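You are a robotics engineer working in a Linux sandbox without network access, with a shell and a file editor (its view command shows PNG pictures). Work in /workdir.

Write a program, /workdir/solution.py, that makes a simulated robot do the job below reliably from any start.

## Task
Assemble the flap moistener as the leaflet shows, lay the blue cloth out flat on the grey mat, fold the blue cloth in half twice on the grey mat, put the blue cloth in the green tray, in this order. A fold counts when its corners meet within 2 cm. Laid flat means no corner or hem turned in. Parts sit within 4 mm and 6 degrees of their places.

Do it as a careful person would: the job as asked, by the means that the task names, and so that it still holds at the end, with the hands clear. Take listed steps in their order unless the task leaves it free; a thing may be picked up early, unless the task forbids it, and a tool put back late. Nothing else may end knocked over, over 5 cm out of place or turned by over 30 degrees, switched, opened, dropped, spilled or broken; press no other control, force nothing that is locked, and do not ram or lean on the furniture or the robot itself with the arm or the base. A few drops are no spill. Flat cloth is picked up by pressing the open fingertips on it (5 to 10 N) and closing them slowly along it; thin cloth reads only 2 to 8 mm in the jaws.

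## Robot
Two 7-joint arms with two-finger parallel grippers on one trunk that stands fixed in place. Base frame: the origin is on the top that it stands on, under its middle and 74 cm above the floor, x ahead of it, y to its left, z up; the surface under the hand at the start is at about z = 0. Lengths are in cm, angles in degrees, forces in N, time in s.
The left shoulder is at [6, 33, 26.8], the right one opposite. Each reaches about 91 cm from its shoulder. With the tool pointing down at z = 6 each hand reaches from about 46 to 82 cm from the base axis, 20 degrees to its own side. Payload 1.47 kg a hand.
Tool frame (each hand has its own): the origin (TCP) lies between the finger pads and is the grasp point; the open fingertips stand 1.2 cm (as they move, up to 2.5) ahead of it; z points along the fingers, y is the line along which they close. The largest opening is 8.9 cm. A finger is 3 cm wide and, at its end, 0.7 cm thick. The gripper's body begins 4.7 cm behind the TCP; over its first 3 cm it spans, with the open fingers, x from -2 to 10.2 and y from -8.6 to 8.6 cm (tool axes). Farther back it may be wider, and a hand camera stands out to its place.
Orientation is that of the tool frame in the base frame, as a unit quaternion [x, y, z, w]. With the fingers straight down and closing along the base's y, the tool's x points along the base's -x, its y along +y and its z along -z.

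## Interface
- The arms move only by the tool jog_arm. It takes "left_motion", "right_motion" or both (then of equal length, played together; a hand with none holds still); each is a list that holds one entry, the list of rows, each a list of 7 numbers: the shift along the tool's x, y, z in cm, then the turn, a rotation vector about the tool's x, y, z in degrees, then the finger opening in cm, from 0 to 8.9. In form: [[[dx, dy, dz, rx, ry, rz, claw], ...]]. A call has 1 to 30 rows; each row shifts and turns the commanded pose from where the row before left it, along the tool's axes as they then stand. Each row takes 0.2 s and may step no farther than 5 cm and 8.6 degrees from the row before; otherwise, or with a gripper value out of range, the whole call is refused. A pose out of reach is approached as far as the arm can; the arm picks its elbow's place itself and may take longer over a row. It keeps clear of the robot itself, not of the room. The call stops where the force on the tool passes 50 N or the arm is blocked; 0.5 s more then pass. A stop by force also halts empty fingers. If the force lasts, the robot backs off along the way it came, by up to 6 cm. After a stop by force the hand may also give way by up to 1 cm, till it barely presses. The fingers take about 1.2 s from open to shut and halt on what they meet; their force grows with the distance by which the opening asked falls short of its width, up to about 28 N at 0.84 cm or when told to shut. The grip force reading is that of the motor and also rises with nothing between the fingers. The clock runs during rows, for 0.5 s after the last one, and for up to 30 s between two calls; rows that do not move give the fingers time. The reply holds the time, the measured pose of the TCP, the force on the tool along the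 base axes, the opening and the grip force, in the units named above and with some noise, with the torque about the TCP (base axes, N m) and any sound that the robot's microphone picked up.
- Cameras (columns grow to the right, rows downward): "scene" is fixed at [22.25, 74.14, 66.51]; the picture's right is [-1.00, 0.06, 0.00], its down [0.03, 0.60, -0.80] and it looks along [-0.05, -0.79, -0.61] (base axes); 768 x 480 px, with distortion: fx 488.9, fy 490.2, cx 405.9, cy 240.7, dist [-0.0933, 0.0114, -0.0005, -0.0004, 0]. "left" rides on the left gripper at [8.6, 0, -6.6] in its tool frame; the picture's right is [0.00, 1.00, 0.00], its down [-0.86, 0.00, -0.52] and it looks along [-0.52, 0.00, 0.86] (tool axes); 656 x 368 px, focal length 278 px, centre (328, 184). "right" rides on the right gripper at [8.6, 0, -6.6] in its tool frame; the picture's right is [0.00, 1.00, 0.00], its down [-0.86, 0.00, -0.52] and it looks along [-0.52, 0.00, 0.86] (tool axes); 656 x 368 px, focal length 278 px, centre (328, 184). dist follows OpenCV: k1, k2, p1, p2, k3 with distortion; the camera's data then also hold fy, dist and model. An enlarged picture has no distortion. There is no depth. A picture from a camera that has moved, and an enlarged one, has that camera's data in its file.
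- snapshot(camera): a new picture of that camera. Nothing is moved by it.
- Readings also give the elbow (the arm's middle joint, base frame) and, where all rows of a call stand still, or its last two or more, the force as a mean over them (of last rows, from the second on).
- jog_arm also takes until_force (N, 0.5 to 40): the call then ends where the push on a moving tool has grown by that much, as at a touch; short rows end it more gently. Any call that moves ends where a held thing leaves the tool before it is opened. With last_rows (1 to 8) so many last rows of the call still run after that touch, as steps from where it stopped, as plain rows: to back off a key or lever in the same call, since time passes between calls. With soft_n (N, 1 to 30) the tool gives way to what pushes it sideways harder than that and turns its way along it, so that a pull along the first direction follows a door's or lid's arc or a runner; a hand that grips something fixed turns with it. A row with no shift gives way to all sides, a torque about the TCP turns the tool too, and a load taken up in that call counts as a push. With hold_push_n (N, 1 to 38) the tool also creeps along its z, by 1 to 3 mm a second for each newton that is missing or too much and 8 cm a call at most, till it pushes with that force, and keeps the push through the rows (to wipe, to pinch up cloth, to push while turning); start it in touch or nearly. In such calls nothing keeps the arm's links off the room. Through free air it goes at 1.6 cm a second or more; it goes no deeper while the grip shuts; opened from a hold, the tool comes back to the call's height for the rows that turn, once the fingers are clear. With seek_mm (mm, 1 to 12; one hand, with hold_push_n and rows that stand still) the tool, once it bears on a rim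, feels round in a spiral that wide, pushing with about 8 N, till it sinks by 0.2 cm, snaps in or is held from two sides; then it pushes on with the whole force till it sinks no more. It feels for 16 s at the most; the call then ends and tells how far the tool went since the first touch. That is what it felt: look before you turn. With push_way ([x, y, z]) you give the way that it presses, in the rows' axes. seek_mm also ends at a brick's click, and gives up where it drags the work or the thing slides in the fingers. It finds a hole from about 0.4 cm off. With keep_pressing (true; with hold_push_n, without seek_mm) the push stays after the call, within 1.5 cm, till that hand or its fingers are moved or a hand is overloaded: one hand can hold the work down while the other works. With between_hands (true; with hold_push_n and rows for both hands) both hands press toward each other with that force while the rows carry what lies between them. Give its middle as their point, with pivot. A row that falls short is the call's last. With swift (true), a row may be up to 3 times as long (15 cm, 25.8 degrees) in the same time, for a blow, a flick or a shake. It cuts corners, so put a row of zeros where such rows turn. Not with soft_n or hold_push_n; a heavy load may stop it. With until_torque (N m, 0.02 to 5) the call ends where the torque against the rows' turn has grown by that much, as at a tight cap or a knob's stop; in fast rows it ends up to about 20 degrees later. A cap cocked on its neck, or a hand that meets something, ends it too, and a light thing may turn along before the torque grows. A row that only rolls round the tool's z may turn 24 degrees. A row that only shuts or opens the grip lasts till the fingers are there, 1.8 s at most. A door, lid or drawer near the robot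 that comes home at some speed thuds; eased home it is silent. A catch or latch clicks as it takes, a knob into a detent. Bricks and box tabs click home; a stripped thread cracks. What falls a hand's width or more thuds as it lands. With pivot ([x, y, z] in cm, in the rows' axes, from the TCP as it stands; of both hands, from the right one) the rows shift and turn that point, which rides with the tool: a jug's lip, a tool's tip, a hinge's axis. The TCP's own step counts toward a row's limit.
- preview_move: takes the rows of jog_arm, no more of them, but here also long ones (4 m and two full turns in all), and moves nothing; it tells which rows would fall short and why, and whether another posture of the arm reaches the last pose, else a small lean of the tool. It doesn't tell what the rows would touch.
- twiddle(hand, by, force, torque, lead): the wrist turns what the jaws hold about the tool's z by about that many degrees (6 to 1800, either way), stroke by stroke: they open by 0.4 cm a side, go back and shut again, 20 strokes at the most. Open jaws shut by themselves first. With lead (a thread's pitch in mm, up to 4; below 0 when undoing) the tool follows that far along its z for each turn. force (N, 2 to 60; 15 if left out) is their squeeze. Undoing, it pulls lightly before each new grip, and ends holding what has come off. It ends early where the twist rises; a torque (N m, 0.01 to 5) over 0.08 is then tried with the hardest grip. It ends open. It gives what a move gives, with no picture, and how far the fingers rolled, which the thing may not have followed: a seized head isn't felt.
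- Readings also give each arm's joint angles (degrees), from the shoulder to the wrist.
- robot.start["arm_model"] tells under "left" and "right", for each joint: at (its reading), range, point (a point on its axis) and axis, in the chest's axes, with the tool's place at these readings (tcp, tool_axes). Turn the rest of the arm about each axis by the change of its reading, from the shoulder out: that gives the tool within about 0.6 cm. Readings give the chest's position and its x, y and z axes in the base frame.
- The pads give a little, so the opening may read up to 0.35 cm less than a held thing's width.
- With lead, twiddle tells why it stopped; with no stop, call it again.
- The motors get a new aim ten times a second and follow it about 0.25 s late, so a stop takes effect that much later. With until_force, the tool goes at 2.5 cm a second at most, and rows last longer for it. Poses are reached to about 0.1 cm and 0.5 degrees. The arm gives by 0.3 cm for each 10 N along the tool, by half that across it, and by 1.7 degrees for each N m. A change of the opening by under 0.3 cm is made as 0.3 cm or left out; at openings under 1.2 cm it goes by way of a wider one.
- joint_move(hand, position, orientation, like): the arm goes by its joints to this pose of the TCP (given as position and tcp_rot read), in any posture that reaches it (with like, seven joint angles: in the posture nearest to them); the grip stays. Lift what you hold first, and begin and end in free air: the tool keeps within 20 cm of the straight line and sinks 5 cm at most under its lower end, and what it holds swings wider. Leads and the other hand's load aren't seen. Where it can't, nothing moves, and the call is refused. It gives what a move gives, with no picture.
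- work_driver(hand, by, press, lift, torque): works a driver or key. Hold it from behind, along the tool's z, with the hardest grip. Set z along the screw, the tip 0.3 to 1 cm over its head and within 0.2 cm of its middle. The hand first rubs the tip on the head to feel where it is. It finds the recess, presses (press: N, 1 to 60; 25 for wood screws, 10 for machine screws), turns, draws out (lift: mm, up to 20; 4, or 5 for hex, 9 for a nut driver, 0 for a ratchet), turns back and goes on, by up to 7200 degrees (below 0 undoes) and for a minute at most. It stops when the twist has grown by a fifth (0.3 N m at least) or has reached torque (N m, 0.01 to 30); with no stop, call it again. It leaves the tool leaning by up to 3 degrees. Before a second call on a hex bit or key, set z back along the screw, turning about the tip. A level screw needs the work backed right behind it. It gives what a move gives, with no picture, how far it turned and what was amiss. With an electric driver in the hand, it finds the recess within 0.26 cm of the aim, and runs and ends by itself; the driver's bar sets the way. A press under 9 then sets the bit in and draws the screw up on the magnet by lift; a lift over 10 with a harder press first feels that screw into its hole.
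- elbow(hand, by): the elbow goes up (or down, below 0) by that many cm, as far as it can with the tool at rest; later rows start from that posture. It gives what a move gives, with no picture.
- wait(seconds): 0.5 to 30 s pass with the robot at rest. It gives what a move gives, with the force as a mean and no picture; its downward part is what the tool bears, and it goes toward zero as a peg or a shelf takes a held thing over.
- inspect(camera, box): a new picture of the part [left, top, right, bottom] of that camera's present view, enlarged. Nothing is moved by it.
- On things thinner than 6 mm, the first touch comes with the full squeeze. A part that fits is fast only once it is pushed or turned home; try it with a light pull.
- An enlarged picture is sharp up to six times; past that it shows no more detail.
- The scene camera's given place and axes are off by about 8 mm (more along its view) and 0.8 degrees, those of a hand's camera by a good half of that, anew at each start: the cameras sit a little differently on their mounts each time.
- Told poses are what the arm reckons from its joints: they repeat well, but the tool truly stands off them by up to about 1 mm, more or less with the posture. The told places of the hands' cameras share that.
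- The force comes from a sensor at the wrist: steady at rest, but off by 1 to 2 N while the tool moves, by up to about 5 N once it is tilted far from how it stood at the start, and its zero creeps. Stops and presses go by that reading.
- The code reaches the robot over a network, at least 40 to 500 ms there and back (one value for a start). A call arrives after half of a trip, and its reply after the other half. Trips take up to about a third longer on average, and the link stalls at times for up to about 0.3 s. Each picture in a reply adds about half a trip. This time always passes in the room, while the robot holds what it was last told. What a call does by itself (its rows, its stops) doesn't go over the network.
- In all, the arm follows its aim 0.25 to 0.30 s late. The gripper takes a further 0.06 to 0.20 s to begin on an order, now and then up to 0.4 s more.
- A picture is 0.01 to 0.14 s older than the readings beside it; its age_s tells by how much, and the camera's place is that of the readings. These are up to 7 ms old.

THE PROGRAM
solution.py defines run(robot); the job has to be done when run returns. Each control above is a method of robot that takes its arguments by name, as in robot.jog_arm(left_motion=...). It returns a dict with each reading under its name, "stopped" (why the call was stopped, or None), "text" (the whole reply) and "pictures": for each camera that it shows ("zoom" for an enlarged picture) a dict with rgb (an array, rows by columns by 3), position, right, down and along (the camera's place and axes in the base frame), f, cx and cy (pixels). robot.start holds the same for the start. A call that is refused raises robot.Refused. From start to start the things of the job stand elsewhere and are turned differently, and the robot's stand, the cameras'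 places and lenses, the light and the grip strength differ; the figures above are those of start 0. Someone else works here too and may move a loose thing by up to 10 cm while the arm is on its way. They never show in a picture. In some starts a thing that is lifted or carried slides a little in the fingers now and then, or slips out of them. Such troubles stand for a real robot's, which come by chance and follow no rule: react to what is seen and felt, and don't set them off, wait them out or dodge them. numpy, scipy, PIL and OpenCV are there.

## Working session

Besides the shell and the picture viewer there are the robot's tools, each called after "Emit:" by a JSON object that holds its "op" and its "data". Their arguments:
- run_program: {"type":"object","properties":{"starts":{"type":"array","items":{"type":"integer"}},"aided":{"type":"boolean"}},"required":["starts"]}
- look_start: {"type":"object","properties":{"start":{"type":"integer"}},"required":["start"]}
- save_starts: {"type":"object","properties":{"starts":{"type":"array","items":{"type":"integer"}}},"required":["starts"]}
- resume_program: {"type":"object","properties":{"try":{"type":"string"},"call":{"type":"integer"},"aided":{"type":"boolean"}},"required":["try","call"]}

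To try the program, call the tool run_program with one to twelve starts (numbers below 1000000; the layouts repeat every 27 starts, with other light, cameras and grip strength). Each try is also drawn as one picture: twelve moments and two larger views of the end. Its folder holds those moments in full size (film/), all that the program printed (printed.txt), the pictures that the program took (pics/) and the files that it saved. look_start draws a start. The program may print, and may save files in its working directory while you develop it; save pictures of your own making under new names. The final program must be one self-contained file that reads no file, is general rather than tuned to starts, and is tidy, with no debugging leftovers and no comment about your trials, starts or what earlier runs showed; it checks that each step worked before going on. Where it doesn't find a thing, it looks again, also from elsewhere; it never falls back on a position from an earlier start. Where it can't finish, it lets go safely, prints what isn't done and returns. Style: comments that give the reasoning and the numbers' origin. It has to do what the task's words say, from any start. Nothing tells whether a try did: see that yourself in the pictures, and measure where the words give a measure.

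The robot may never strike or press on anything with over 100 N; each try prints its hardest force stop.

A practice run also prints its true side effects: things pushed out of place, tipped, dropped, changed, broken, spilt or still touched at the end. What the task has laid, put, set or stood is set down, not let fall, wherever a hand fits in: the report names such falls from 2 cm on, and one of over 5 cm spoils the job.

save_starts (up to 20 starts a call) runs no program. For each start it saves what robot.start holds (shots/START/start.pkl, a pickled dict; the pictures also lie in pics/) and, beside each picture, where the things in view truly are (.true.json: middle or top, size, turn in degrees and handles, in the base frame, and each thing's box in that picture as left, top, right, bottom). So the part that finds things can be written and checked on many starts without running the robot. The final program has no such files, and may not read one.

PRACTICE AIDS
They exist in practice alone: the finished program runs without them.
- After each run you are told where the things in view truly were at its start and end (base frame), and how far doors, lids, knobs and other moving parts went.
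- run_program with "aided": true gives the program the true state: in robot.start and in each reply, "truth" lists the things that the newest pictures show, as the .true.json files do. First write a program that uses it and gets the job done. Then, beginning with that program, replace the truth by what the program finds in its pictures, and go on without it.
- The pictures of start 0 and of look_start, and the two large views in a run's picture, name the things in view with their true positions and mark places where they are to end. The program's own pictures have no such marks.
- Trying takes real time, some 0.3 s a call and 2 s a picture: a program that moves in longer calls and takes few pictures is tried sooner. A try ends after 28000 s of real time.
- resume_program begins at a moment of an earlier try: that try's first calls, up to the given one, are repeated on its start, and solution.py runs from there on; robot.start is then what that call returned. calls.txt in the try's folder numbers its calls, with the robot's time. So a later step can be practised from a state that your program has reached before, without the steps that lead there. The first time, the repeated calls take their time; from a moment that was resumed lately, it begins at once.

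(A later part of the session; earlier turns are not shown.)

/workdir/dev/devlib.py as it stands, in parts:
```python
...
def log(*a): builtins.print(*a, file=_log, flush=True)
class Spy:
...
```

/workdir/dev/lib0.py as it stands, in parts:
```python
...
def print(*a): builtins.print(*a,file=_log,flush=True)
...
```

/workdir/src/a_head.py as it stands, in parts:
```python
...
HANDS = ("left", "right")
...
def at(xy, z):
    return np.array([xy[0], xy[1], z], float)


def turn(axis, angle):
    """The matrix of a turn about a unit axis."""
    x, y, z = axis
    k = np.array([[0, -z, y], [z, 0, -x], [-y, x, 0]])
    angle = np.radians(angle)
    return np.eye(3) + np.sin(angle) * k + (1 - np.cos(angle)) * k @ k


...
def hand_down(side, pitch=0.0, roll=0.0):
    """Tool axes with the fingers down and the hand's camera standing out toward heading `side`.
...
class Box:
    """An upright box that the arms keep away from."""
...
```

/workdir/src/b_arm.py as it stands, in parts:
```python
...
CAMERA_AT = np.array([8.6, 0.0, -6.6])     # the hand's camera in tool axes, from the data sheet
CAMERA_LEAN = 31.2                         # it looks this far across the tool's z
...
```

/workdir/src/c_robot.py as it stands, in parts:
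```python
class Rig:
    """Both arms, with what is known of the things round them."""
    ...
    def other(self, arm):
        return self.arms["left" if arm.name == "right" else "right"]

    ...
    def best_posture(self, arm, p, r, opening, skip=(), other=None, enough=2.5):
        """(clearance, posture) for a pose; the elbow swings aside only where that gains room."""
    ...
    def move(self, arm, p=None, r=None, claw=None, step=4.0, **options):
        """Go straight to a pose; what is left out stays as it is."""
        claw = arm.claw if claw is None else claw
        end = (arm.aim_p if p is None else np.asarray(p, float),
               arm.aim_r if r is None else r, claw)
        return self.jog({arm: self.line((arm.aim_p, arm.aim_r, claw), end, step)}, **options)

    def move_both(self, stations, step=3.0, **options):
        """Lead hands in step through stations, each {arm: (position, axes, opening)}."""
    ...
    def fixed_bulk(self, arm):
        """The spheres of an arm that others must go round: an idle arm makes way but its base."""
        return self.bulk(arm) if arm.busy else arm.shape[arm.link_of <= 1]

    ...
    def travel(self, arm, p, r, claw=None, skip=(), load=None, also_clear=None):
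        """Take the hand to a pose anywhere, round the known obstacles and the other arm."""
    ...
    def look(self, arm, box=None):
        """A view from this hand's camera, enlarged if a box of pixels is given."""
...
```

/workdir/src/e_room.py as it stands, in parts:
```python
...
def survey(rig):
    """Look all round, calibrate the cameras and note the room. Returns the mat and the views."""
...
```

```bash
cd /workdir; cat src/f_cloth_see.py src/g_pair.py dev/devlib.py dev/exp5lib.py dev/exp7lib.py dev/expcommon.py dev/tops.py dev/sheet.py dev/build.sh dev/tail.py dev/last.sh dev/chk.py
```

```text
# ---------------------------------------------------------------------------------------------
# Seeing the cloth
# ---------------------------------------------------------------------------------------------

CLOTH_SIDE = 28.4        # the cloth is square; measured on it lying flat
OUTLINE_STEP = 0.2       # spacing of the points of an outline


def blueness(rgb):
    """log(blue / red): about 0.8 on the cloth and near 0 on the mat, in light and in shade."""
    smooth = cv2.GaussianBlur(rgb.astype(np.float32), (0, 0), 0.7)
    return np.log((smooth[..., 2] + 6) / (smooth[..., 0] + 6))


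def resample(loop, step):
    loop = np.vstack([loop, loop[:1]])
    along = np.r_[0, np.cumsum(np.linalg.norm(np.diff(loop, axis=0), axis=1))]
    marks = np.arange(0, along[-1] - step / 2, step)
    return np.c_[np.interp(marks, along, loop[:, 0]), np.interp(marks, along, loop[:, 1])]


def area_of(loop):
    x, y = np.asarray(loop).T
    return float(x @ np.roll(y, -1) - y @ np.roll(x, -1)) / 2


def cloth_outline(view, keep_out=None):
    """The cloth's outline on the top, anticlockwise, and whether all of it is in the picture."""
    blue = blueness(view.rgb)
    blue = cv2.resize(blue - np.median(blue[blue < np.percentile(blue, 60)]), None, fx=3, fy=3)
    mask = (blue > 0.38).astype(np.uint8)
    if keep_out is not None:
        cv2.fillConvexPoly(mask, cv2.convexHull(np.int32(view.project(keep_out) * 3 + 1)), 0)
    mask = cv2.morphologyEx(mask, cv2.MORPH_OPEN, np.ones((3, 3), np.uint8))
    contours = cv2.findContours(mask, cv2.RETR_EXTERNAL, cv2.CHAIN_APPROX_NONE)[0]
    if not contours:
        return None, False
    pixels = (max(contours, key=cv2.contourArea)[:, 0] - 1) / 3
    loop = ndimage.gaussian_filter1d(view.on_level(pixels, 0.2)[:, :2], 2, axis=0, mode="wrap")
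    loop = resample(loop if area_of(loop) > 0 else loop[::-1], OUTLINE_STEP)
    return loop, bool(view.shows(pixels).all())


# ---------------------------------------------------------------------------------------------
# Hands that work on the cloth
# ---------------------------------------------------------------------------------------------

PINCH_OPEN = 4.0
LEANS = [np.zeros(2)] + [size * way(angle) for size in (14, 28) for angle in range(0, 360, 45)]


def tip_pose(tip, side, opening, lean=(0.0, 0.0)):
    """(position, axes, opening) with the fingertips at `tip` and the wrist leaning by `lean`."""
    r = from_rotvec([-lean[1], lean[0], 0.0]) @ hand_down(side)
    return np.asarray(tip, float) - r[:, 2] * tip_lead(opening), r, opening


class Planner:
    """Fits one or two arms to a way of the fingertips, leaning the hands only where needed."""

    def __init__(self, rig):
        self.rig, self.known = rig, {}

    def option(self, arm, spot, lean):
        """(clearance, pose, posture, spheres) of one arm alone."""
        tip, side, opening, _ = spot
        key = (arm.name, *np.round(np.r_[tip, side % 360, opening, lean], 1))
            pose = tip_pose(tip, side, opening, lean)
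            q = arm.posture(pose[0], pose[1])
            bulk = None if q is None else self.rig.bulk(arm, q, opening)
            self.known[key] = (self.rig.clearance(arm, q, opening), pose, q, bulk)

    def fit(self, arm, spot, other=None):
        """The least leaning option with room. A pinch keeps both fingertips on the top."""
        _, side, _, pinching = spot
        leans = [size * way(side) for size in (0, 12, -12, 24, -24)] if pinching else LEANS
        best = None
        for lean in leans:
            room, pose, q, bulk = self.option(arm, spot, lean)
            if q is not None and other is not None:
                room = min(room, gap(bulk, other) - 1.0)
            score = min(room, 2.0) - np.linalg.norm(lean) / 40
            if best is None or score > best[0]:
                best = (score, room, pose, q, bulk)
            if room >= 2.0:
                break
        return best

    def plan(self, stations, floor=-1.0):
        """(score, poses) for stations of {arm: (fingertips, camera side, opening, pinching)}.

        The score is the least clearance, less a little for leaning; None if under `floor`.
        """
        least, poses, before = 9.0, [], {}
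        for station in stations:
            fits = {arm: self.fit(arm, spot) for arm, spot in station.items()}
            if min(fit[0] for fit in fits.values()) < floor:
                return None
            if len(fits) == 2:
                for arm in list(fits) * 2:
                    fits[arm] = self.fit(arm, station[arm], fits[self.rig.other(arm)][4])
                least = min(least, min(self.fit(arm, station[arm], fits[self.rig.other(arm)][4])[0]
                                       for arm in fits))
            else:
                least = min(least, *(fit[0] for fit in fits.values()))
            for arm, fit in fits.items():
                wound = arm in before and abs(fit[3][6] - before[arm][6]) > 120
                if wound or least < floor:
                    return None
                before[arm] = fit[3]
                least = min(least, 2.0 - max(0, abs(fit[3][6]) - 115) / 40)
            poses.append({arm: fit[2] for arm, fit in fits.items()})
        return least, poses


# ---- DEV ONLY ----
import builtins, pickle, time
_log = open('log.txt', 'w')
np.set_printoptions(precision=2, suppress=True, linewidth=200)
def log(*a): builtins.print(*a, file=_log, flush=True)
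class Spy:
    def __init__(s, robot):
        s._r = robot; s.start = robot.start; s.Refused = robot.Refused; s.T = {}; s.n = 0; s.calls = open('spy.txt', 'w'); s.t0 = time.time(); s.note(robot.start); s.pics = []
        s.keep('start', robot.start)
    def note(s, r):
        for x in r.get('truth', []): s.T.setdefault(x['name'], {}).update(x)
        if 'left_position' in r: s.last = r
    def keep(s, tag, r):
        for c, p in r.get('pictures', {}).items():
            q = {k: v for k, v in p.items() if k != 'rgb'}; q['png'] = cv2.imencode('.png', p['rgb'][..., ::-1])[1]
            s.pics.append(dict(n=s.n, tag=tag, cam=c, pic=q, truth=r.get('truth'), read={k: v for k, v in s.last.items() if k.startswith(('left_', 'right_', 'time'))}))
            pickle.dump(s.pics[-1], open('pics.pkl', 'ab'))
    def __getattr__(s, name):
        f = getattr(s._r, name)
        def call(**k):
            s.n += 1
            try: r = f(**k)
            except s._r.Refused as e:
                builtins.print(s.n, name, 'REFUSED', e, file=s.calls, flush=True); raise
            s.note(r); s.keep(k.get('camera', name), r)
            hs = [h for h in HANDS if h + '_motion' in k or k.get('hand') == h]
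            o = {a: b for a, b in k.items() if not a.endswith('_motion') and a not in ('position', 'orientation', 'like', 'hand')}
            msg = [x[:170] for x in r['text'].split('\n') if 'left_position' in r and not x.startswith(('left_', 'right_', 'chest', 'time_s')) and 'joints allow' not in x]
            builtins.print(s.n, '%.0f' % (time.time() - s.t0), r.get('time_s', ''), name, o, *['%s%d p%s f%s o%s q%s' % (h[0].upper(), len(k[h + '_motion'][0]) if h + '_motion' in k else 0, r[h + '_position'], r[h + '_wrist_force'], r[h + '_opening'], [int(x) for x in r[h + '_joint angles']]) for h in hs if h + '_position' in r], *msg, file=s.calls, flush=True)
            return r
        return call
def truth_obstacles(rig, T):
    for n, x in T.items():
        if 'centre' in x and 'size' in x and 'cloth' not in n:
            sz = x['size'] if n != 'white roller' else [3.8, 8.8, 4.2]
            rig.obstacles[n] = Box(x['centre'][:2], x['yaw'], sz[0], sz[1], x['foot_top_z'][1])
    if 'grey mat' in T and 'moistener leaflet' in T:
        m = np.array(T['grey mat']['top'][:2]); n = way(T['grey mat']['yaw'] + 90)
        if n @ (np.array(T['moistener leaflet']['centre'][:2]) - m) < 0: n = -n
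        rig.obstacles['wall'] = Wall(m + 48.5 * n, n)
def cam_pose(eye, side, lean=0.0):
    r = hand_down(side, CAMERA_LEAN - lean)
    return np.asarray(eye, float) - r @ CAMERA_AT, r
def guarded(f):
    def run(robot):
        try: f(robot)
        except Exception as e:
            import traceback; log(traceback.format_exc()[-900:]); print('EXC', repr(e)[:100])
    return run
def tips(arm): return arm.p + arm.r[:, 2] * tip_lead(arm.opening)
def side_of(arm): r = arm.aim_r; return heading(r[:2, 0] + np.array([-r[1, 1], r[0, 1]]))
def look(rig, robot, tag='top'):
    v = top_view(rig, robot, np.array(robot.T['blue cloth']['centre'][:2])); oc = cloth(robot, tag); return oc, cloth_outline(v)[0]
def do_pinch(rig, arm, pose):
    p, r, o = pose
    rig.move(arm, p + [0, 0, 1.0], r, o)
    rig.move(arm, p - [0, 0, 0.8], step=0.3, until_force=3)
    rig.jog({arm: [(arm.aim_p, arm.aim_r, c) for c in [o] + list(np.linspace(o, 0, 6))]}, hold_push_n=7)
    log('pinch', arm.name, arm.p, arm.opening)
def tease(rig, robot, xy, axis, C, hang=33):
    pl = Planner(rig); best = None; L, R = rig.arms['left'], rig.arms['right']
    for arm, f in ((L, 90), (R, -90)):
        for s0 in (axis + 90, axis - 90):
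            for s1 in (f, f + 180):
                s1 = s0 + wrap(s1 - s0); a, b = C - way(f) * 21, C + way(f) * 13
                st = [(at(xy, 0), s0, PINCH_OPEN, True), (at(xy, 12), s0, 0, False), (at((xy + a) / 2, 28), (s0 + s1) / 2, 0, False), (at(a, hang + 4), s1, 0, False), (at(a + way(f) * 13, hang - 6), s1, 0, False), (at(b, 9), s1, 0, False)]
                x = pl.plan([{arm: s} for s in st])
                if x and (best is None or x[0] - abs(s1 - s0) / 200 > best[0]): best = (x[0] - abs(s1 - s0) / 200, arm, x[1], f)
    _, arm, poses, f = best; log('tease', arm.name, best[0]); park(rig, rig.other(arm), C - way(f) * 10)
    p, r, o = poses[0][arm]; rig.travel(arm, p + [0, 0, 7], r, o); do_pinch(rig, arm, poses[0][arm])
    rig.move_both(poses[1:4], step=4); rig.move_both(poses[4:], step=3)
    B = rig.other(arm); T = C - way(f) * 15; opts = []
    for side in (f, f + 180):
        p, r, o = tip_pose(at(T + way(side) * (2 if side != f else -4), 22), side, PINCH_OPEN); room, q = rig.best_posture(B, p, r, o, (), rig.bulk(arm))
        if q is not None: opts.append((min(room, 3) - abs(q[6]) / 100, side, p, r))
    _, side, p, r = max(opts); rig.travel(B, p, r, PINCH_OPEN)
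    v = View(robot.snapshot(camera=B.name)['pictures'][B.name]); oc = cloth(robot, 'trail'); loop = cloth_outline(v)[0]
    n = int(np.argmax(np.linalg.norm(loop - tips(arm)[:2], axis=1))); N = len(loop); d = unit(unit(loop[(n + 15) % N] - loop[n]) + unit(loop[(n - 15) % N] - loop[n]))
    Q = loop[n] + 2.2 * d; log('Q', Q)
    do_pinch(rig, B, tip_pose(at(Q, 0), side, PINCH_OPEN))
def stretch_lay(rig, robot, C, phi, D, H=30):
    L, R = rig.arms['left'], rig.arms['right']; pl = Planner(rig); h = 90
    a, b = tips(L), tips(R); h0 = heading(a - b); d0 = dist(a, b); m0 = (a + b)[:2] / 2
    fl, fr = side_of(L) - h0, side_of(R) - h0
    def st(m, h, d, z): return {L: (at(m + way(h) * d / 2, z), h + fl, 0, False), R: (at(m - way(h) * d / 2, z), h + fr, 0, False)}
    E = C + way(phi) * D / 2; run = D + 7; S = E - way(phi) * run; d1 = min(d0 - 1.5, 22); dh = wrap(h - h0)
    x = pl.plan([st(m0, h0, d1, 10), st((m0 + S) / 2, h0 + dh / 2, d1, 22), st(S, h, d1, H)], -5); log('lift', x[0])
    rig.move_both(x[1], step=4)
    w = at(way(h), 0); n = int((37 - d1) / 1.0)
    why = rig.jog({a: [(a.aim_p + s * w * 0.5 * (i + 1), a.aim_r, 0) for i in range(n)] for a, s in ((L, 1), (R, -1))}, until_force=3)
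    d = dist(tips(L), tips(R)); log('stretched', bool(why), d, L.force, R.force, L.opening, R.opening); d -= 0.8
    robot.snapshot(camera='scene'); cloth(robot, 'hang')
    path = [(run, D + 2.5), (run - 10, D - 4), (3, 2.0), (0, 0.7)]
    x = pl.plan([st(E - way(phi) * s, h, d, z) for s, z in path], -5); log('lay', x[0])
    rig.move_both(x[1], step=2)
    log('laid', L.opening, R.opening, L.force, R.force)
    rig.jog({a: [(a.aim_p, a.aim_r, 4)] for a in (L, R)})
    rig.move_both([{a: (a.aim_p + [0, 0, 9], a.aim_r, 4) for a in (L, R)}])
def pinch_pair(rig, P, Q):
    L, R = rig.arms['left'], rig.arms['right']; pl = Planner(rig); best = None
    for a, b in ((P, Q), (Q, P)):
        h0 = heading(a - b)
        for fl, fr in ((0, 180), (0, 0), (180, 180), (180, 0)):
            w = way(h0) * 4
            x = pl.plan([{L: (at(a + w, 9), h0 + fl, PINCH_OPEN, False), R: (at(b - w, 9), h0 + fr, PINCH_OPEN, False)}, {L: (at(a, 0), h0 + fl, PINCH_OPEN, True), R: (at(b, 0), h0 + fr, PINCH_OPEN, True)}])
            if x and (best is None or x[0] - abs(wrap(h0 - 90)) / 100 > best[0]): best = (x[0] - abs(wrap(h0 - 90)) / 100, x[1], fl, fr)
    log('pair', best[0], best[2:]); hover, down = best[1]
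    order = sorted((L, R), key=lambda a: -gap(rig.bulk(a, a.posture(*hover[a][:2])), rig.bulk(rig.other(a))))
    for arm in order: rig.travel(arm, *hover[arm])
    for arm in order: do_pinch(rig, arm, down[arm])
OPEN = 2.6
def tips(arm): return arm.p + arm.r[:, 2] * tip_lead(arm.opening)
def side_of(arm): r = arm.aim_r; return heading(r[:2, 0] + np.array([-r[1, 1], r[0, 1]]))
def look(rig, robot, tag='top'):
    v = top_view(rig, robot, np.array(robot.T['blue cloth']['centre'][:2]), 50); oc = cloth(robot, tag); return oc, cloth_outline(v)[0]
def do_pinch(rig, poses, f=7):
    rig.move_both([{a: (p + [0, 0, 1.0], r, o) for a, (p, r, o) in poses.items()}])
    for arm, (p, r, o) in poses.items():
        rig.move(arm, p - [0, 0, 0.8], step=0.3, until_force=3)
    for arm, (p, r, o) in poses.items():
        rig.jog({arm: [(arm.aim_p, arm.aim_r, c) for c in [o] + list(np.linspace(o, 0, 5))]}, hold_push_n=f)
        log('pinch', arm.name, tips(arm), arm.opening)
def chord(rig, m, h, d, z, cams, twist=0, o=0, pinch=False):
    """h: heading from right hand to left hand. twist>0: cloth trails to the left of h."""
    L, R = rig.arms['left'], rig.arms['right']
    return {L: (at(m + way(h) * d / 2, z), h + cams[0] + twist, o, pinch), R: (at(m - way(h) * d / 2, z), h + cams[1] - twist, o, pinch)}
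CAMS = ((0, 180), (0, 0), (180, 180), (180, 0))
def grab(rig, hover, down):
    order = sorted(hover, key=lambda a: -gap(rig.bulk(a, a.posture(*hover[a][:2])), rig.bulk(rig.other(a))))
    for arm in order: rig.travel(arm, *hover[arm])
    do_pinch(rig, down)
def let_go(rig, arms, o=OPEN):
    rig.jog({a: [(a.aim_p, a.aim_r, o)] for a in arms})
    rig.move_both([{a: (a.aim_p + [0, 0, 7], a.aim_r, o) for a in arms}])
def hem(rig, A, B, inside, then):
    """pinch corners A,B; then(h0, m0, d0, cams, tw0) -> stations"""
    pl = Planner(rig); best = None
    for a, b in ((A, B), (B, A)):
        h0 = heading(a - b); s = np.sign(way(h0 + 90) @ (inside - a)); m0 = (a + b) / 2 + s * way(h0 + 90) * 1.05; d0 = dist(a, b) - 2.1
        for cams in CAMS:
            for more, tag in then(h0, m0, d0, cams, s):
                x = pl.plan([chord(rig, m0, h0, d0 + 4, 7, cams, 45 * s, OPEN), chord(rig, m0, h0, d0, 0, cams, 45 * s, OPEN, True)] + more, -1 if best is None else best[0])
                if x and (best is None or x[0] > best[0]): best = (x[0], x[1], cams, tag)
    log('hem', best[0], best[2:]); return pl, best
def spread(rig, robot, A, B, inside, E, phi):
    L, R = rig.arms['left'], rig.arms['right']; D = CLOTH_SIDE - 1.9; run = D + 5; S = E - way(phi) * run
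    def lay(h, d, cams):
        s = np.sign(way(h + 90) @ -way(phi))
        return [chord(rig, E - way(phi) * x, h, d, z, cams, 45 * s * t) for x, z, t in ((run, D + 3, 0), (run - 8, D - 3, 0), (12, 10.5, 0.3), (2.5, 1.6, 1), (0, 0.5, 1))]
    def then(h0, m0, d0, cams, s):
        for h in (phi + 90, phi - 90):
            dh = wrap(h - h0)
            if abs(dh) < 110: yield [chord(rig, m0, h0, d0 - 3, 7, cams, 20 * s), chord(rig, (m0 + S) / 2, h0 + dh / 2, 22, 22, cams), chord(rig, S, h, 22, D + 4, cams)] + lay(h, 24.5, cams), h
    pl, (_, poses, cams, h) = hem(rig, A, B, inside, then)
    grab(rig, *poses[:2]); rig.move_both(poses[2:5], step=4)
    w = at(way(h), 0)
    why = rig.jog({a: [(a.aim_p + s * w * 0.4 * (i + 1), a.aim_r, 0) for i in range(18)] for a, s in ((L, 1), (R, -1))}, until_force=2.5)
    d = dist(tips(L), tips(R)); log('stretched', bool(why), d, L.force, R.force, L.opening, R.opening); d -= 0.8
    robot.snapshot(camera='scene'); cloth(robot, 'hang')
    x = pl.plan(lay(h, d, cams), -5); log('lay', x[0]); rig.move_both(x[1], step=2)
    log('laid', tips(L), tips(R), L.opening, R.opening, L.force, R.force); let_go(rig, (L, R))
def fold1(rig, robot, A, B, A2, B2):
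    L, R = rig.arms['left'], rig.arms['right']; far, near = (A + B) / 2, (A2 + B2) / 2; t = unit(near - far); n = dist(far, near)
    def then(h0, m0, d0, cams, s):
        h1 = h0 + wrap(heading(A2 - B2) - h0, 180); d = CLOTH_SIDE - 3.8 + 0.3; a, b = far + t * 1.5, near - t * 1.9
        yield [chord(rig, a + (b - a) * x, h0 + (h1 - h0) * x, d, z, cams, 45 * s * tw) for x, z, tw in ((0.04, 2.5, 0.8), (0.2, 7.5, 0.3), (0.45, 11.5, 0), (0.65, 10, 0), (0.9, 4, -0.7), (1, 0.9, -1))], 0
    pl, (_, poses, cams, _) = hem(rig, A, B, near, then)
    grab(rig, *poses[:2]); rig.move_both(poses[2:], step=2)
    log('folded', tips(L), tips(R), L.opening, R.opening, L.force, R.force); let_go(rig, (L, R))
def start_up(rig):
    L, R = rig.arms['left'], rig.arms['right']
    homes = {L: (np.array([34., 18, 36]), hand_down(-15, 10)), R: (np.array([34., -18, 36]), hand_down(15, 10))}
    for arm in sorted(homes, key=lambda a: -gap(rig.bulk(a, a.posture(*homes[a])), rig.bulk(rig.other(a)))):
        if arm.p[2] < 34: rig.move(arm, at(arm.p, 36))
        rig.repose(arm, arm.posture(*homes[arm]))
def cloth(robot, tag=''):
    t = robot.T['blue cloth']; log(robot.n, tag, 'cloth', t['own_corners'], t['lies_open'], t['top_z']); return np.array(t['own_corners'])
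def park(rig, arm, away):
    other = rig.bulk(rig.other(arm)); opts = []
    if (np.linalg.norm(rig.bulk(arm)[-30:, :2] - away, axis=1).min() > 36): return
    for az in range(-90, 91, 15):
        for rad in (30, 38):
            p = at(arm.base + rad * way(az), 30); q = arm.posture(p, hand_down(az))
            room = rig.clearance(arm, q, 8.9, (), other)
            if room > 3: opts.append((min(dist(p[:2], away), 46) - abs(az) / 30 + min(room, 6) / 2, az, rad))
    _, az, rad = max(opts); rig.travel(arm, at(arm.base + rad * way(az), 30), hand_down(az))
def top_view(rig, robot, xy, h=48, arm=None):
    opts = []
    for a in [arm] if arm else rig.arms.values():
        for side in range(0, 360, 30):
            p, r = cam_pose(at(xy, h), side, 12); q = a.posture(p, r); room = rig.clearance(a, q, 8.9)
            if q is not None: opts.append((min(room, 4) - np.abs(q - a.q).max() / 60 - abs(q[6]) / 100, a.name, side))
    _, n, side = max(opts); a = rig.arms[n]; park(rig, rig.other(a), xy)
    rig.travel(a, *cam_pose(at(xy, h), side, 12), 8.9)
    return View(robot.snapshot(camera=n)['pictures'][n])
def pinch_down(rig, arm, pose, f=7):
    p, r, o = pose
    rig.move(arm, p + [0, 0, 1.0])
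    rig.move(arm, p - [0, 0, 0.8], step=0.3, until_force=3)
    rig.jog({arm: [(arm.aim_p, arm.aim_r, c) for c in [o] + list(np.linspace(o, 0, 9)) + [0]]}, hold_push_n=f)
    log('pinch', arm.name, arm.p, arm.opening)
def nearest(loop, p): return int(np.argmin(np.linalg.norm(loop - p[:2], axis=1)))
# ortho views of the cloth in the top pictures of runs: tops.py run...
import sys,os,pickle; sys.path.insert(0,'/workdir/dev')
from mont import mont
src=''.join(open('/workdir/src/'+f).read() for f in sorted(os.listdir('/workdir/src')) if f.endswith('.py')); exec(src)
def pics(run):
    f=open(run+'/pics.pkl','rb')
    while True:
        try: d=pickle.load(f)
        except EOFError: return
        d['pic']['rgb']=cv2.imdecode(d['pic']['png'],1)[...,::-1]
        d['T']={}
        for x in d['truth'] or []: d['T'].setdefault(x['name'],{}).update(x)
        yield d
class _R: pass
def load(run,lo=1,hi=9999,mounts=None):
    rb=_R(); rb.start=pickle.load(open('/workdir/shots/1/start.pkl','rb')); rig=Rig(rb); out=[]; T={}
    if mounts is not None:
        for h in HANDS: rig.arms[h].mount[:]=mounts[h]
    for d in pics(run):
        for k,x in d['T'].items(): T.setdefault(k,{}).update(x)
        if d['tag'] not in HANDS or not lo<=d['n']<=hi: continue
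        rig.take(d['read'])
        v=View(d['pic'],rig.arms[d['tag']],np.vstack([MAST]+[a.spheres(a.q,a.opening)[0] for a in rig.arms.values()])); v.n=d['n']; v.T=d['T']; v.TT={k:dict(x) for k,x in T.items()}; v.read=d['read']; out.append(v)
    return rig,out,T
def ortho(v,c,half=22,s=7,z=0.2):
    g=(np.arange(2*half*s)+0.5)/s-half; P=np.stack([c[0]-g[:,None]+0*g[None],c[1]-g[None]+0*g[:,None],np.full((len(g),len(g)),z)],-1)
    u=v.project(P).astype(np.float32); im=cv2.remap(np.ascontiguousarray(v.rgb[...,::-1]),u[...,0],u[...,1],cv2.INTER_CUBIC)
    return im,lambda p:(int((c[1]-p[1]+half)*s),int((c[0]-p[0]+half)*s))
if __name__=='__main__0':
    ims=[];lab=[]
    for run in sys.argv[2:]:
        for d in pics(run):
            v=View(d['pic']); t=d['T'].get('blue cloth')
            if d['n'] and t and t["top_z"]<14 and v.told_r[2,2]<-0.96 and v.told_p[2]>45 and d['cam']!='scene':
                im,P=ortho(v,t['centre'])
                for i,c in enumerate(t['own_corners']): cv2.circle(im,P(c),7,(0,0,255),1); cv2.putText(im,str(i),(P(c)[0]+7,P(c)[1]),0,0.45,(0,255,255),1)
                ims.append(im);lab.append('%s:%d %.2f'%(run.split('start')[1],d['n'],t['lies_open']))
    mont(ims,int(sys.argv[1]),'/workdir/view/a.png',1,lab)
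from tops import *
# sheet.py run cols scale [first last]
run=sys.argv[1]; ds=[d for d in pics(run) if d['n']]
if len(sys.argv)>4: ds=[d for d in ds if int(sys.argv[4])<=d['n']<=int(sys.argv[5])]
mont([np.ascontiguousarray(d['pic']['rgb'][...,::-1]) for d in ds],int(sys.argv[2]),'/workdir/view/a.png',float(sys.argv[3]),['%d %s'%(d['n'],d['tag']) for d in ds])
#!/bin/bash
cd /workdir; cat src/[a-y]_*.py dev/devlib.py "$@" > solution.py; python3 -m py_compile solution.py; date
run = guarded(run)
#!/bin/bash
# log and montage of the newest run: last.sh cols scale [pattern]
cd /workdir; date; d=$(ls -d runs/* | sort -t/ -k2 -n | tail -1); echo $d; cut -c1-${W:-300} $d/log.txt | tail -${N:-60}; cd $d/pics; python3 /workdir/dev/mont.py /workdir/view/a.png ${1:-3} ${2:-0.8} $(ls *.png | grep -v ^000 | grep -E "${3:-.}" | tail -${M:-30})
from tops import *
st=pickle.load(open('../shots/1/start.pkl','rb'))
class Rb: start=st
rig=Rig(Rb); L,R=rig.arms['left'],rig.arms['right']
def near(ql,qr,ol=0,orr=4):
    a=rig.bulk(L,np.array(ql,float),ol); b=rig.bulk(R,np.array(qr,float),orr)
    d=np.linalg.norm(a[:,None,:3]-b[None,:,:3],axis=2)-a[:,None,3]-b[None,:,3]; i,j=np.unravel_index(d.argmin(),d.shape)
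    f=lambda i:L.link_of[i] if i<len(L.link_of) else 'h%d'%(i-len(L.link_of))
    print(round(d.min(),2),f(i),f(j),a[i].round(1),b[j].round(1))
if __name__=='__main__':
    near([31,-14,3,170,-17,45,161],[34,-4,21,109,24,64,115])
    near([27,-16,1,172,-23,44,156],[35,-1,23,107,21,59,122])
    near([35,-17,-16,172,-35,44,-24],[38,7,22,123,24,34,116])
    print(rig.clearance(L,np.array([13,-75,-5,147,4,116,104.]),0), L.limits)
```

```bash
cd /workdir; ls runs; cat shots/0/pics/000_scene.true.json | head -150; ls runs/003_start13/pics
```

```text
003_start13
004_start13
005_start13
006_start13
007_start0
007_start20
007_start6
007_start8
008_start1
008_start10
008_start13
008_start23
009_start1
009_start10
009_start13
010_start1
010_start10
010_start13
010_start23
011_start1
011_start10
011_start13
011_start23
012_start23
013_start23
014_start20
014_start6
014_start8
014_start9
{"time_s": 0.0, "things": [{"name": "moistener foot", "centre": [4.8, -13.0, 0.8], "size": [11.2, 8.0, 1.6], "yaw": -59.0, "tilt": 0, "foot_top_z": [0.0, 1.6], "box": [430, 213, 472, 254]}, {"name": "blue well", "centre": [19.0, -33.0, 2.6], "size": [8.4, 5.6, 5.2], "yaw": -69.0, "tilt": 0, "foot_top_z": [0.0, 5.2], "box": [374, 161, 409, 199]}, {"name": "felt wick", "centre": [42.0, -31.9, 0.9], "size": [4.0, 4.0, 1.7], "yaw": -134.0, "tilt": 0, "foot_top_z": [0.0, 1.7], "box": [290, 183, 308, 197]}, {"name": "white roller", "centre": [28.2, -31.8, 2.2], "size": [3.8, 3.8, 8.8], "yaw": 1.0, "tilt": 90, "foot_top_z": [0.1, 4.2], "box": [346, 171, 362, 198]}, {"name": "steel collar", "centre": [34.0, -18.2, 0.6], "size": [9.8, 6.3, 1.1], "yaw": -23.0, "tilt": 0, "foot_top_z": [0.0, 1.1], "box": [303, 210, 353, 236]}, {"name": "blue cloth", "centre": [29.0, 13.5, 2.4], "corners": [[26.5, 2.8, 0.3],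 [37.4, 17.7, 0.9], [27.4, 24.1, 0.1], [23.6, 7.5, 1.1]], "top_z": 6.6, "own_corners": [[24.6, 15.4, 0.1], [26.5, 2.8, 0.3], [25.1, 12.8, 6.0], [27.4, 24.1, 0.1]], "lies_open": 0.23, "box": [294, 286, 378, 379]}, {"name": "green tray", "top": [24.7, -52.2, 0.4], "size": [20.8, 20.8], "yaw": -89.0}, {"name": "green tray", "centre": [24.7, -52.2, 1.1], "size": [21.4, 21.4, 2.2], "yaw": -89.0, "tilt": 0, "foot_top_z": [0.0, 2.2], "box": [329, 128, 410, 172]}, {"name": "moistener leaflet", "centre": [62.2, -27.9, 13.3], "size": [42.0, 19.3, 26.5], "yaw": -101.0, "tilt": 0, "foot_top_z": [0.0, 26.5], "box": [104, 66, 282, 265]}, {"name": "roller chock", "centre": [28.4, -31.8, 0.6], "size": [5.0, 4.8, 1.2], "yaw": -89.0, "tilt": 0, "foot_top_z": [0.0, 1.2], "box": [345, 183, 364, 198]}, {"name": "light switch rocker", "centre": [77.3, -66.0, 45.3], "handles": [[77.4, -66.0, 43.3]], "moves": "turns", "axis": [0.0, -1.0, 0.0], "pivot": [77.5, -66.0, 45.3], "now": 7.0, "shut_open": [-7.0, 7.0], "box": [151, -25, 162, -10]}]}000_left.json
000_left.png
000_right.json
000_right.png
000_scene.json
000_scene.png
001_zoom.json
001_zoom.png
005_zoom.json
005_zoom.png
007_zoom.json
007_zoom.png
009_zoom.json
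009_zoom.png
012_zoom.json
012_zoom.png
014_zoom.json
014_zoom.png
017_zoom.json
017_zoom.png
019_zoom.json
019_zoom.png
021_zoom.json
021_zoom.png
024_zoom.json
024_zoom.png
026_zoom.json
026_zoom.png
```

View /workdir/start0/pics/000_scene.png

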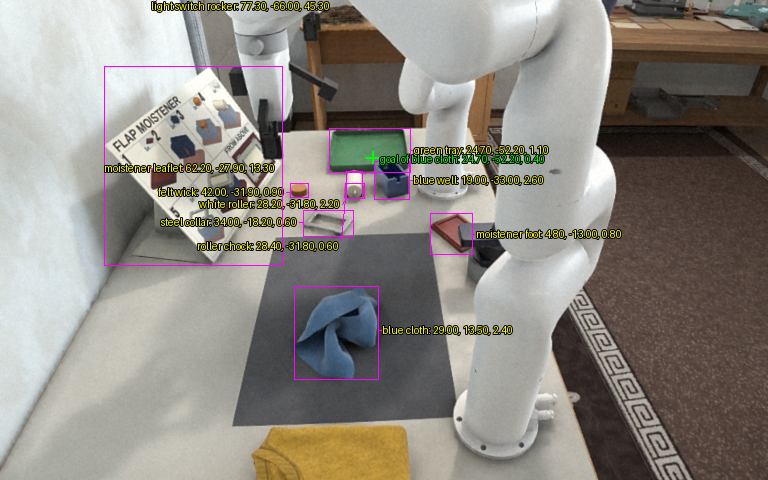

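```bash
cd /workdir; cat dev/mont.py; cd runs/003_start13/pics; python3 /workdir/dev/mont.py /workdir/view/a.png 3 0.8 001_zoom.png 005_zoom.png 007_zoom.png 009_zoom.png 012_zoom.png 014_zoom.png 017_zoom.png 019_zoom.png 021_zoom.png 024_zoom.png 026_zoom.png; python3 -c "
import cv2; print(cv2.imread('/workdir/view/a.png').shape, cv2.imread('005_zoom.png').shape)"
```

```text
import sys, numpy as np, cv2
def mont(files, cols, out, scale=1.0, labels=None):
    ims=[cv2.imread(f) if isinstance(f,str) else f for f in files]
    ims=[cv2.resize(i,None,fx=scale,fy=scale,interpolation=cv2.INTER_AREA if scale<1 else cv2.INTER_CUBIC) for i in ims]
    h=max(i.shape[0] for i in ims); w=max(i.shape[1] for i in ims)
    rows=(len(ims)+cols-1)//cols
    M=np.zeros((rows*h,cols*w,3),np.uint8)
    for k,i in enumerate(ims):
        r,c=divmod(k,cols); M[r*h:r*h+i.shape[0],c*w:c*w+i.shape[1]]=i
        if labels: cv2.putText(M,str(labels[k]),(c*w+4,r*h+18),0,0.6,(0,255,255),2)
    cv2.imwrite(out,M)
if __name__=='__main__':
    out,cols,scale=sys.argv[1],int(sys.argv[2]),float(sys.argv[3])
    fs=sys.argv[4:]
    mont(fs,cols,out,scale,[f.replace('/pics','')[-28:] for f in fs])
(1536, 1842, 3) (368, 656, 3)
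```

View /workdir/view/a.png

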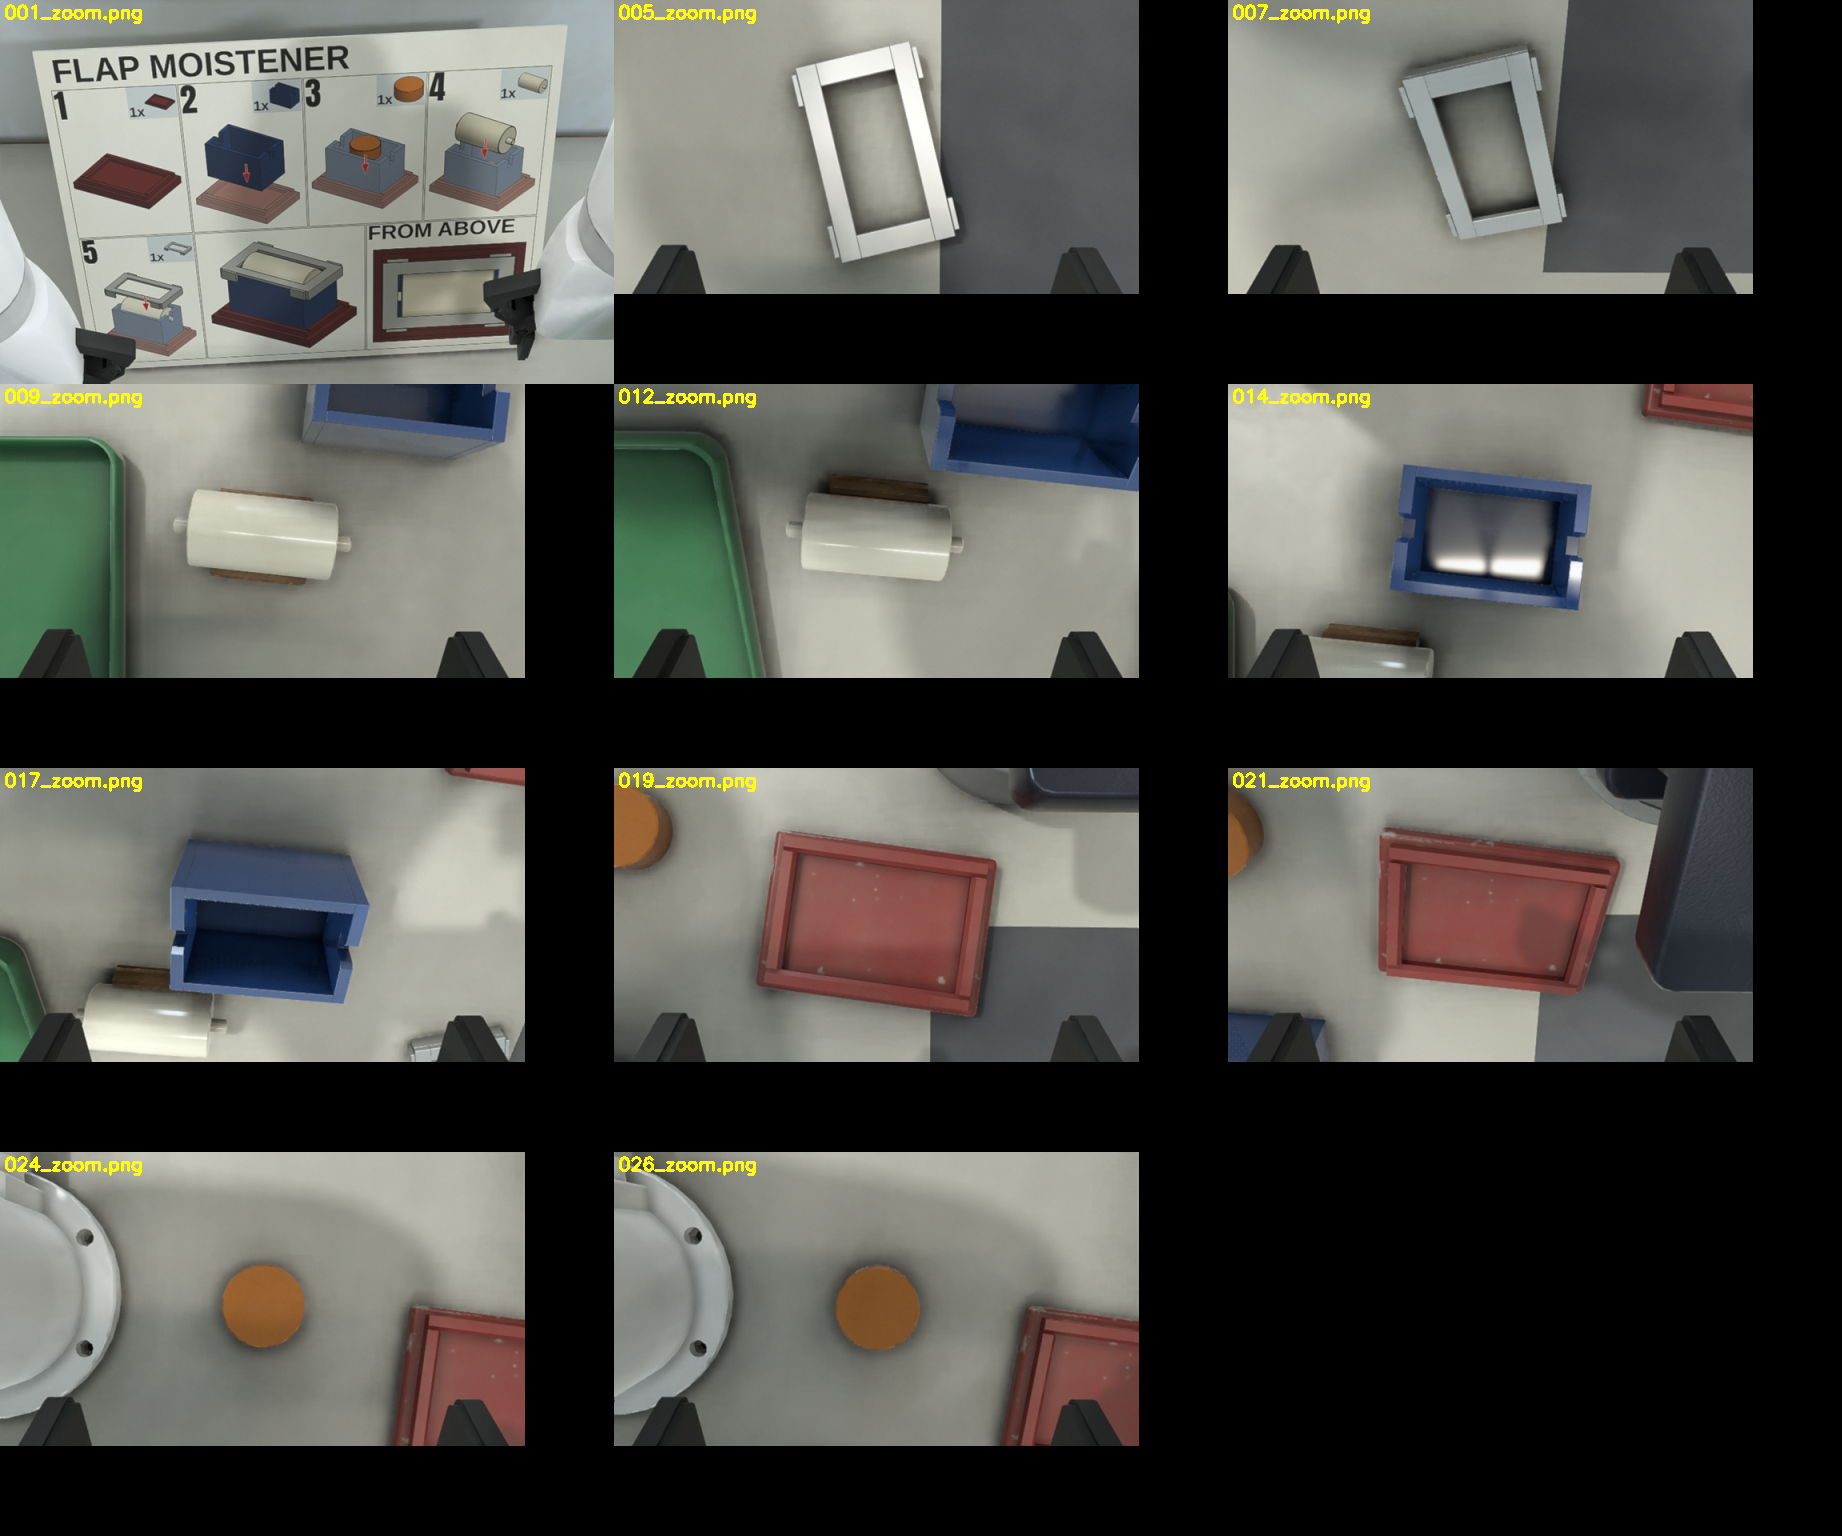

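```bash
cd /workdir; cat > dev/exp9.py <<'EOF'
def run(robot):
    robot = Spy(robot); rig = Rig(robot); L, R = rig.arms['left'], rig.arms['right']
    mat, views = survey(rig)
    log('mat', mat, L.mount, R.mount, {k: (v.centre, v.half) for k, v in rig.obstacles.items() if isinstance(v, Box)})
    pickle.dump({h: rig.arms[h].mount for h in HANDS}, open('mounts.pkl', 'wb'))
    T = robot.T; names = ['moistener foot', 'blue well', 'felt wick', 'white roller', 'steel collar']
    for n in names + ['green tray']:
        x = T[n]; sz = x['size'] if n != 'white roller' else [3.8, 8.8, 4.2]
        rig.obstacles[n] = Box(x['centre'][:2], x['yaw'], sz[0], sz[1], x['foot_top_z'][1])
    rig.obstacles['cloth'] = Box(T['blue cloth']['centre'][:2], 0, 24, 24, 7)
    box = [328 - 110, 184 - 62, 328 + 110, 184 + 62]
    for n in names:
        c = np.array(T[n]['centre']); yaw = T[n]['yaw']
        for sides, tilt, d in (((0, 90, 180, 270), 0, 24), ((0, 180), 52, 24), ((90, 270), 52, 24)):
            if n == 'felt wick' and sides == (90, 270): continue
            opts = []
            for arm in (L, R):
                for s in sides:
                    for sg in (1, -1):
                        r = hand_down(yaw + s, CAMERA_LEAN - tilt * sg)
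                        eye = c - d * (r @ turn((0, 1, 0), -CAMERA_LEAN))[:, 2]; p = eye - r @ CAMERA_AT
                        room, q = rig.best_posture(arm, p, r, 8.9, (), rig.fixed_bulk(rig.other(arm)))
                        if room > 1.5: opts.append((-np.abs(q - arm.q).max() / 100 + (sg > 0) - abs(q[6]) / 200, arm, p, r))
            for _, arm, p, r in sorted(opts, key=lambda o: -o[0])[:3]:
                try:
                    rig.travel(arm, p, r, 8.9); rig.look(arm, box); log(robot.n, n, tilt, arm.name); break
                except Trouble as e: log('trouble', e)
    # fingers of the left hand, seen by the right camera
    rig.move_both([{a: (at(a.p, max(a.p[2], 30)), a.aim_r, 8.9) for a in (L, R)}])
    rig.travel(L, [32, 12, 30], hand_down(90), 4.0); L.busy = True
    r = hand_down(-90, CAMERA_LEAN - 88); eye = np.array([32, 12, 33]) - 30 * (r @ turn((0, 1, 0), -CAMERA_LEAN))[:, 2]
    rig.travel(R, eye - r @ CAMERA_AT, r, 8.9)
    for o in (4.0, 0, 8.9):
        rig.move(L, claw=o); rig.look(R, box); log(robot.n, 'finger', o)
    rig.move(L, r=hand_down(0), claw=4.0); rig.look(R, box)
    for o in (0, 2, 4, 5.6, 6.3):
        rig.move(L, claw=o); rig.look(L)
EOF
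dev/build.sh dev/exp9.py dev/tail.py
```

```text
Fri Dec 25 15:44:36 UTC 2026
```

Emit:
{"op": "run_program", "data": {"starts": [13,8], "aided": true}}

```text
start 13: the program ran to its end; ended at 153 s after 78 calls; force stops 0; side effects: none; picture: runs/015_start13/film.png
truly, at the start (base frame, cm): moistener foot middle [11.2, -6.9, 0.8], turned -97.0 degrees; blue well middle [21.1, -21.2, 2.6], turned -96.0 degrees; felt wick middle [6.6, -19.4, 0.9], turned 94.0 degrees; white roller middle [28.4, -27.7, 2.2], turned -5.0 degrees; steel collar middle [36.2, -7.3, 0.6], turned 14.0 degrees; blue cloth middle [25.8, 22.7, 2.3], its own corners [[21.4, 24.4, 0.4], [24.5, 12.3, 0.2], [22.0, 21.9, 4.5], [22.3, 32.1, 0.1]], 22% lying open; grey mat top [28.3, 19.0, 0.0], turned -90.0 degrees; green tray top [34.4, -45.7, 0.4], turned -90.0 degrees; green tray middle [34.4, -45.7, 1.1], turned -90.0 degrees; roller chock middle [28.6, -27.7, 0.6], turned -96.0 degrees; moistener leaflet middle [63.9, -14.8, 13.3], turned -88.0 degrees
truly, at the end (base frame, cm): moistener foot middle [11.2, -6.9, 0.8], turned -97.0 degrees; blue well middle [21.1, -21.2, 2.6], turned -96.0 degrees; felt wick middle [6.6, -19.4, 0.9], turned 94.0 degrees; white roller middle [28.4, -27.7, 2.2], turned -5.0 degrees; steel collar middle [36.2, -7.3, 0.6], turned 14.0 degrees; blue cloth middle [25.8, 22.7, 2.3], its own corners [[21.4, 24.4, 0.4], [24.5, 12.3, 0.2], [22.0, 21.9, 4.5], [22.3, 32.1, 0.1]], 22% lying open; grey mat top [28.3, 19.0, 0.0], turned -90.0 degrees; roller chock middle [28.6, -27.7, 0.6], turned -96.0 degrees; moistener leaflet middle [63.9, -14.8, 13.3], turned -88.0 degrees

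start 8: the program ran to its end; ended at 114 s after 76 calls; force stops 0; side effects: none; picture: runs/015_start8/film.png
truly, at the start (base frame, cm): moistener foot middle [26.1, -35.0, 0.8], turned 104.0 degrees; blue well middle [41.0, -55.2, 2.6], turned 144.0 degrees; felt wick middle [49.0, -23.8, 0.9], turned 147.0 degrees; white roller middle [42.1, -42.0, 2.2], turned 47.0 degrees; steel collar middle [43.0, -30.4, 0.6], turned 126.0 degrees; blue cloth middle [7.1, -14.3, 2.7], its own corners [[4.7, -15.5, 0.1], [16.2, -20.2, 0.4], [4.2, -16.8, 4.2], [-2.1, -11.6, 0.1]], 18% lying open; grey mat top [13.6, -9.0, 0.0], turned -45.0 degrees; green tray top [60.3, -50.9, 0.4], turned -39.0 degrees; moistener leaflet middle [63.4, -13.7, 13.3], turned -47.0 degrees; roller chock middle [42.2, -41.8, 0.6], turned -43.0 degrees; green tray middle [60.3, -50.9, 1.1], turned -39.0 degrees
truly, at the end (base frame, cm): moistener foot middle [26.1, -35.0, 0.8], turned 104.0 degrees; blue well middle [41.0, -55.2, 2.6], turned 144.0 degrees; felt wick middle [49.0, -23.8, 0.9], turned 147.0 degrees; white roller middle [42.1, -42.0, 2.2], turned 47.0 degrees; steel collar middle [43.0, -30.4, 0.6], turned 126.0 degrees; blue cloth middle [7.1, -14.3, 2.7], its own corners [[4.7, -15.5, 0.1], [16.2, -20.2, 0.4], [4.2, -16.8, 4.2], [-2.1, -11.6, 0.1]], 18% lying open; grey mat top [13.6, -9.0, 0.0], turned -45.0 degrees; green tray top [60.3, -50.9, 0.4], turned -39.0 degrees; moistener leaflet middle [63.4, -13.7, 13.3], turned -47.0 degrees
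```

```bash
cd /workdir; cut -c1-400 runs/015_start13/log.txt; cut -c1-400 runs/015_start8/log.txt | tail -22; cd dev; python3 sheet.py ../runs/015_start13 4 0.7 22 99
```

```text
mat [28.3  19.05 89.96] [-0.25  0.19 -0.95 -0.35 -0.54  0.37] [-0.08 -0.29 -0.75 -0.28  0.06 -0.33] {'leaflet': (array([ 63.58, -13.58,  13.25]), array([23.57,  9.65, 13.25])), 'shirts': (array([29.5, 55. ,  3.5]), array([11.5, 10.5,  3.5]))}
24 moistener foot 0 left
27 moistener foot 52 right
30 blue well 0 left
33 blue well 52 right
35 blue well 52 right
37 felt wick 0 left
trouble stopped in row 8 (left hand): the arm was blocked (arm near the other arm); the commanded pose is now the measured one
trouble the right arm cannot change its posture: it found no way there; nothing moved
43 white roller 0 right
45 white roller 52 right
47 white roller 52 right
50 steel collar 0 left
53 steel collar 52 right
56 steel collar 52 right
62 finger 4.0
64 finger 0
66 finger 8.9
mat [ 13.48  -8.99 134.97] [-0.63 -0.03  0.02 -0.17  0.27  0.35] [ 0.28 -0.06 -0.96  0.14  0.5  -0.55] {'leaflet': (array([ 60.44, -11.22,  13.25]), array([25.35,  9.65, 13.25])), 'shirts': (array([-11.5,  17. ,   3.5]), array([11.46, 11.11,  3.5 ]))}
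24 moistener foot 0 left
28 moistener foot 52 right
30 moistener foot 52 right
32 blue well 0 right
34 blue well 52 right
36 blue well 52 right
38 felt wick 0 left
41 felt wick 52 right
43 white roller 0 left
46 white roller 52 right
48 white roller 52 right
50 steel collar 0 left
53 steel collar 52 right
55 steel collar 52 right
60 finger 4.0
62 finger 0
64 finger 8.9
```

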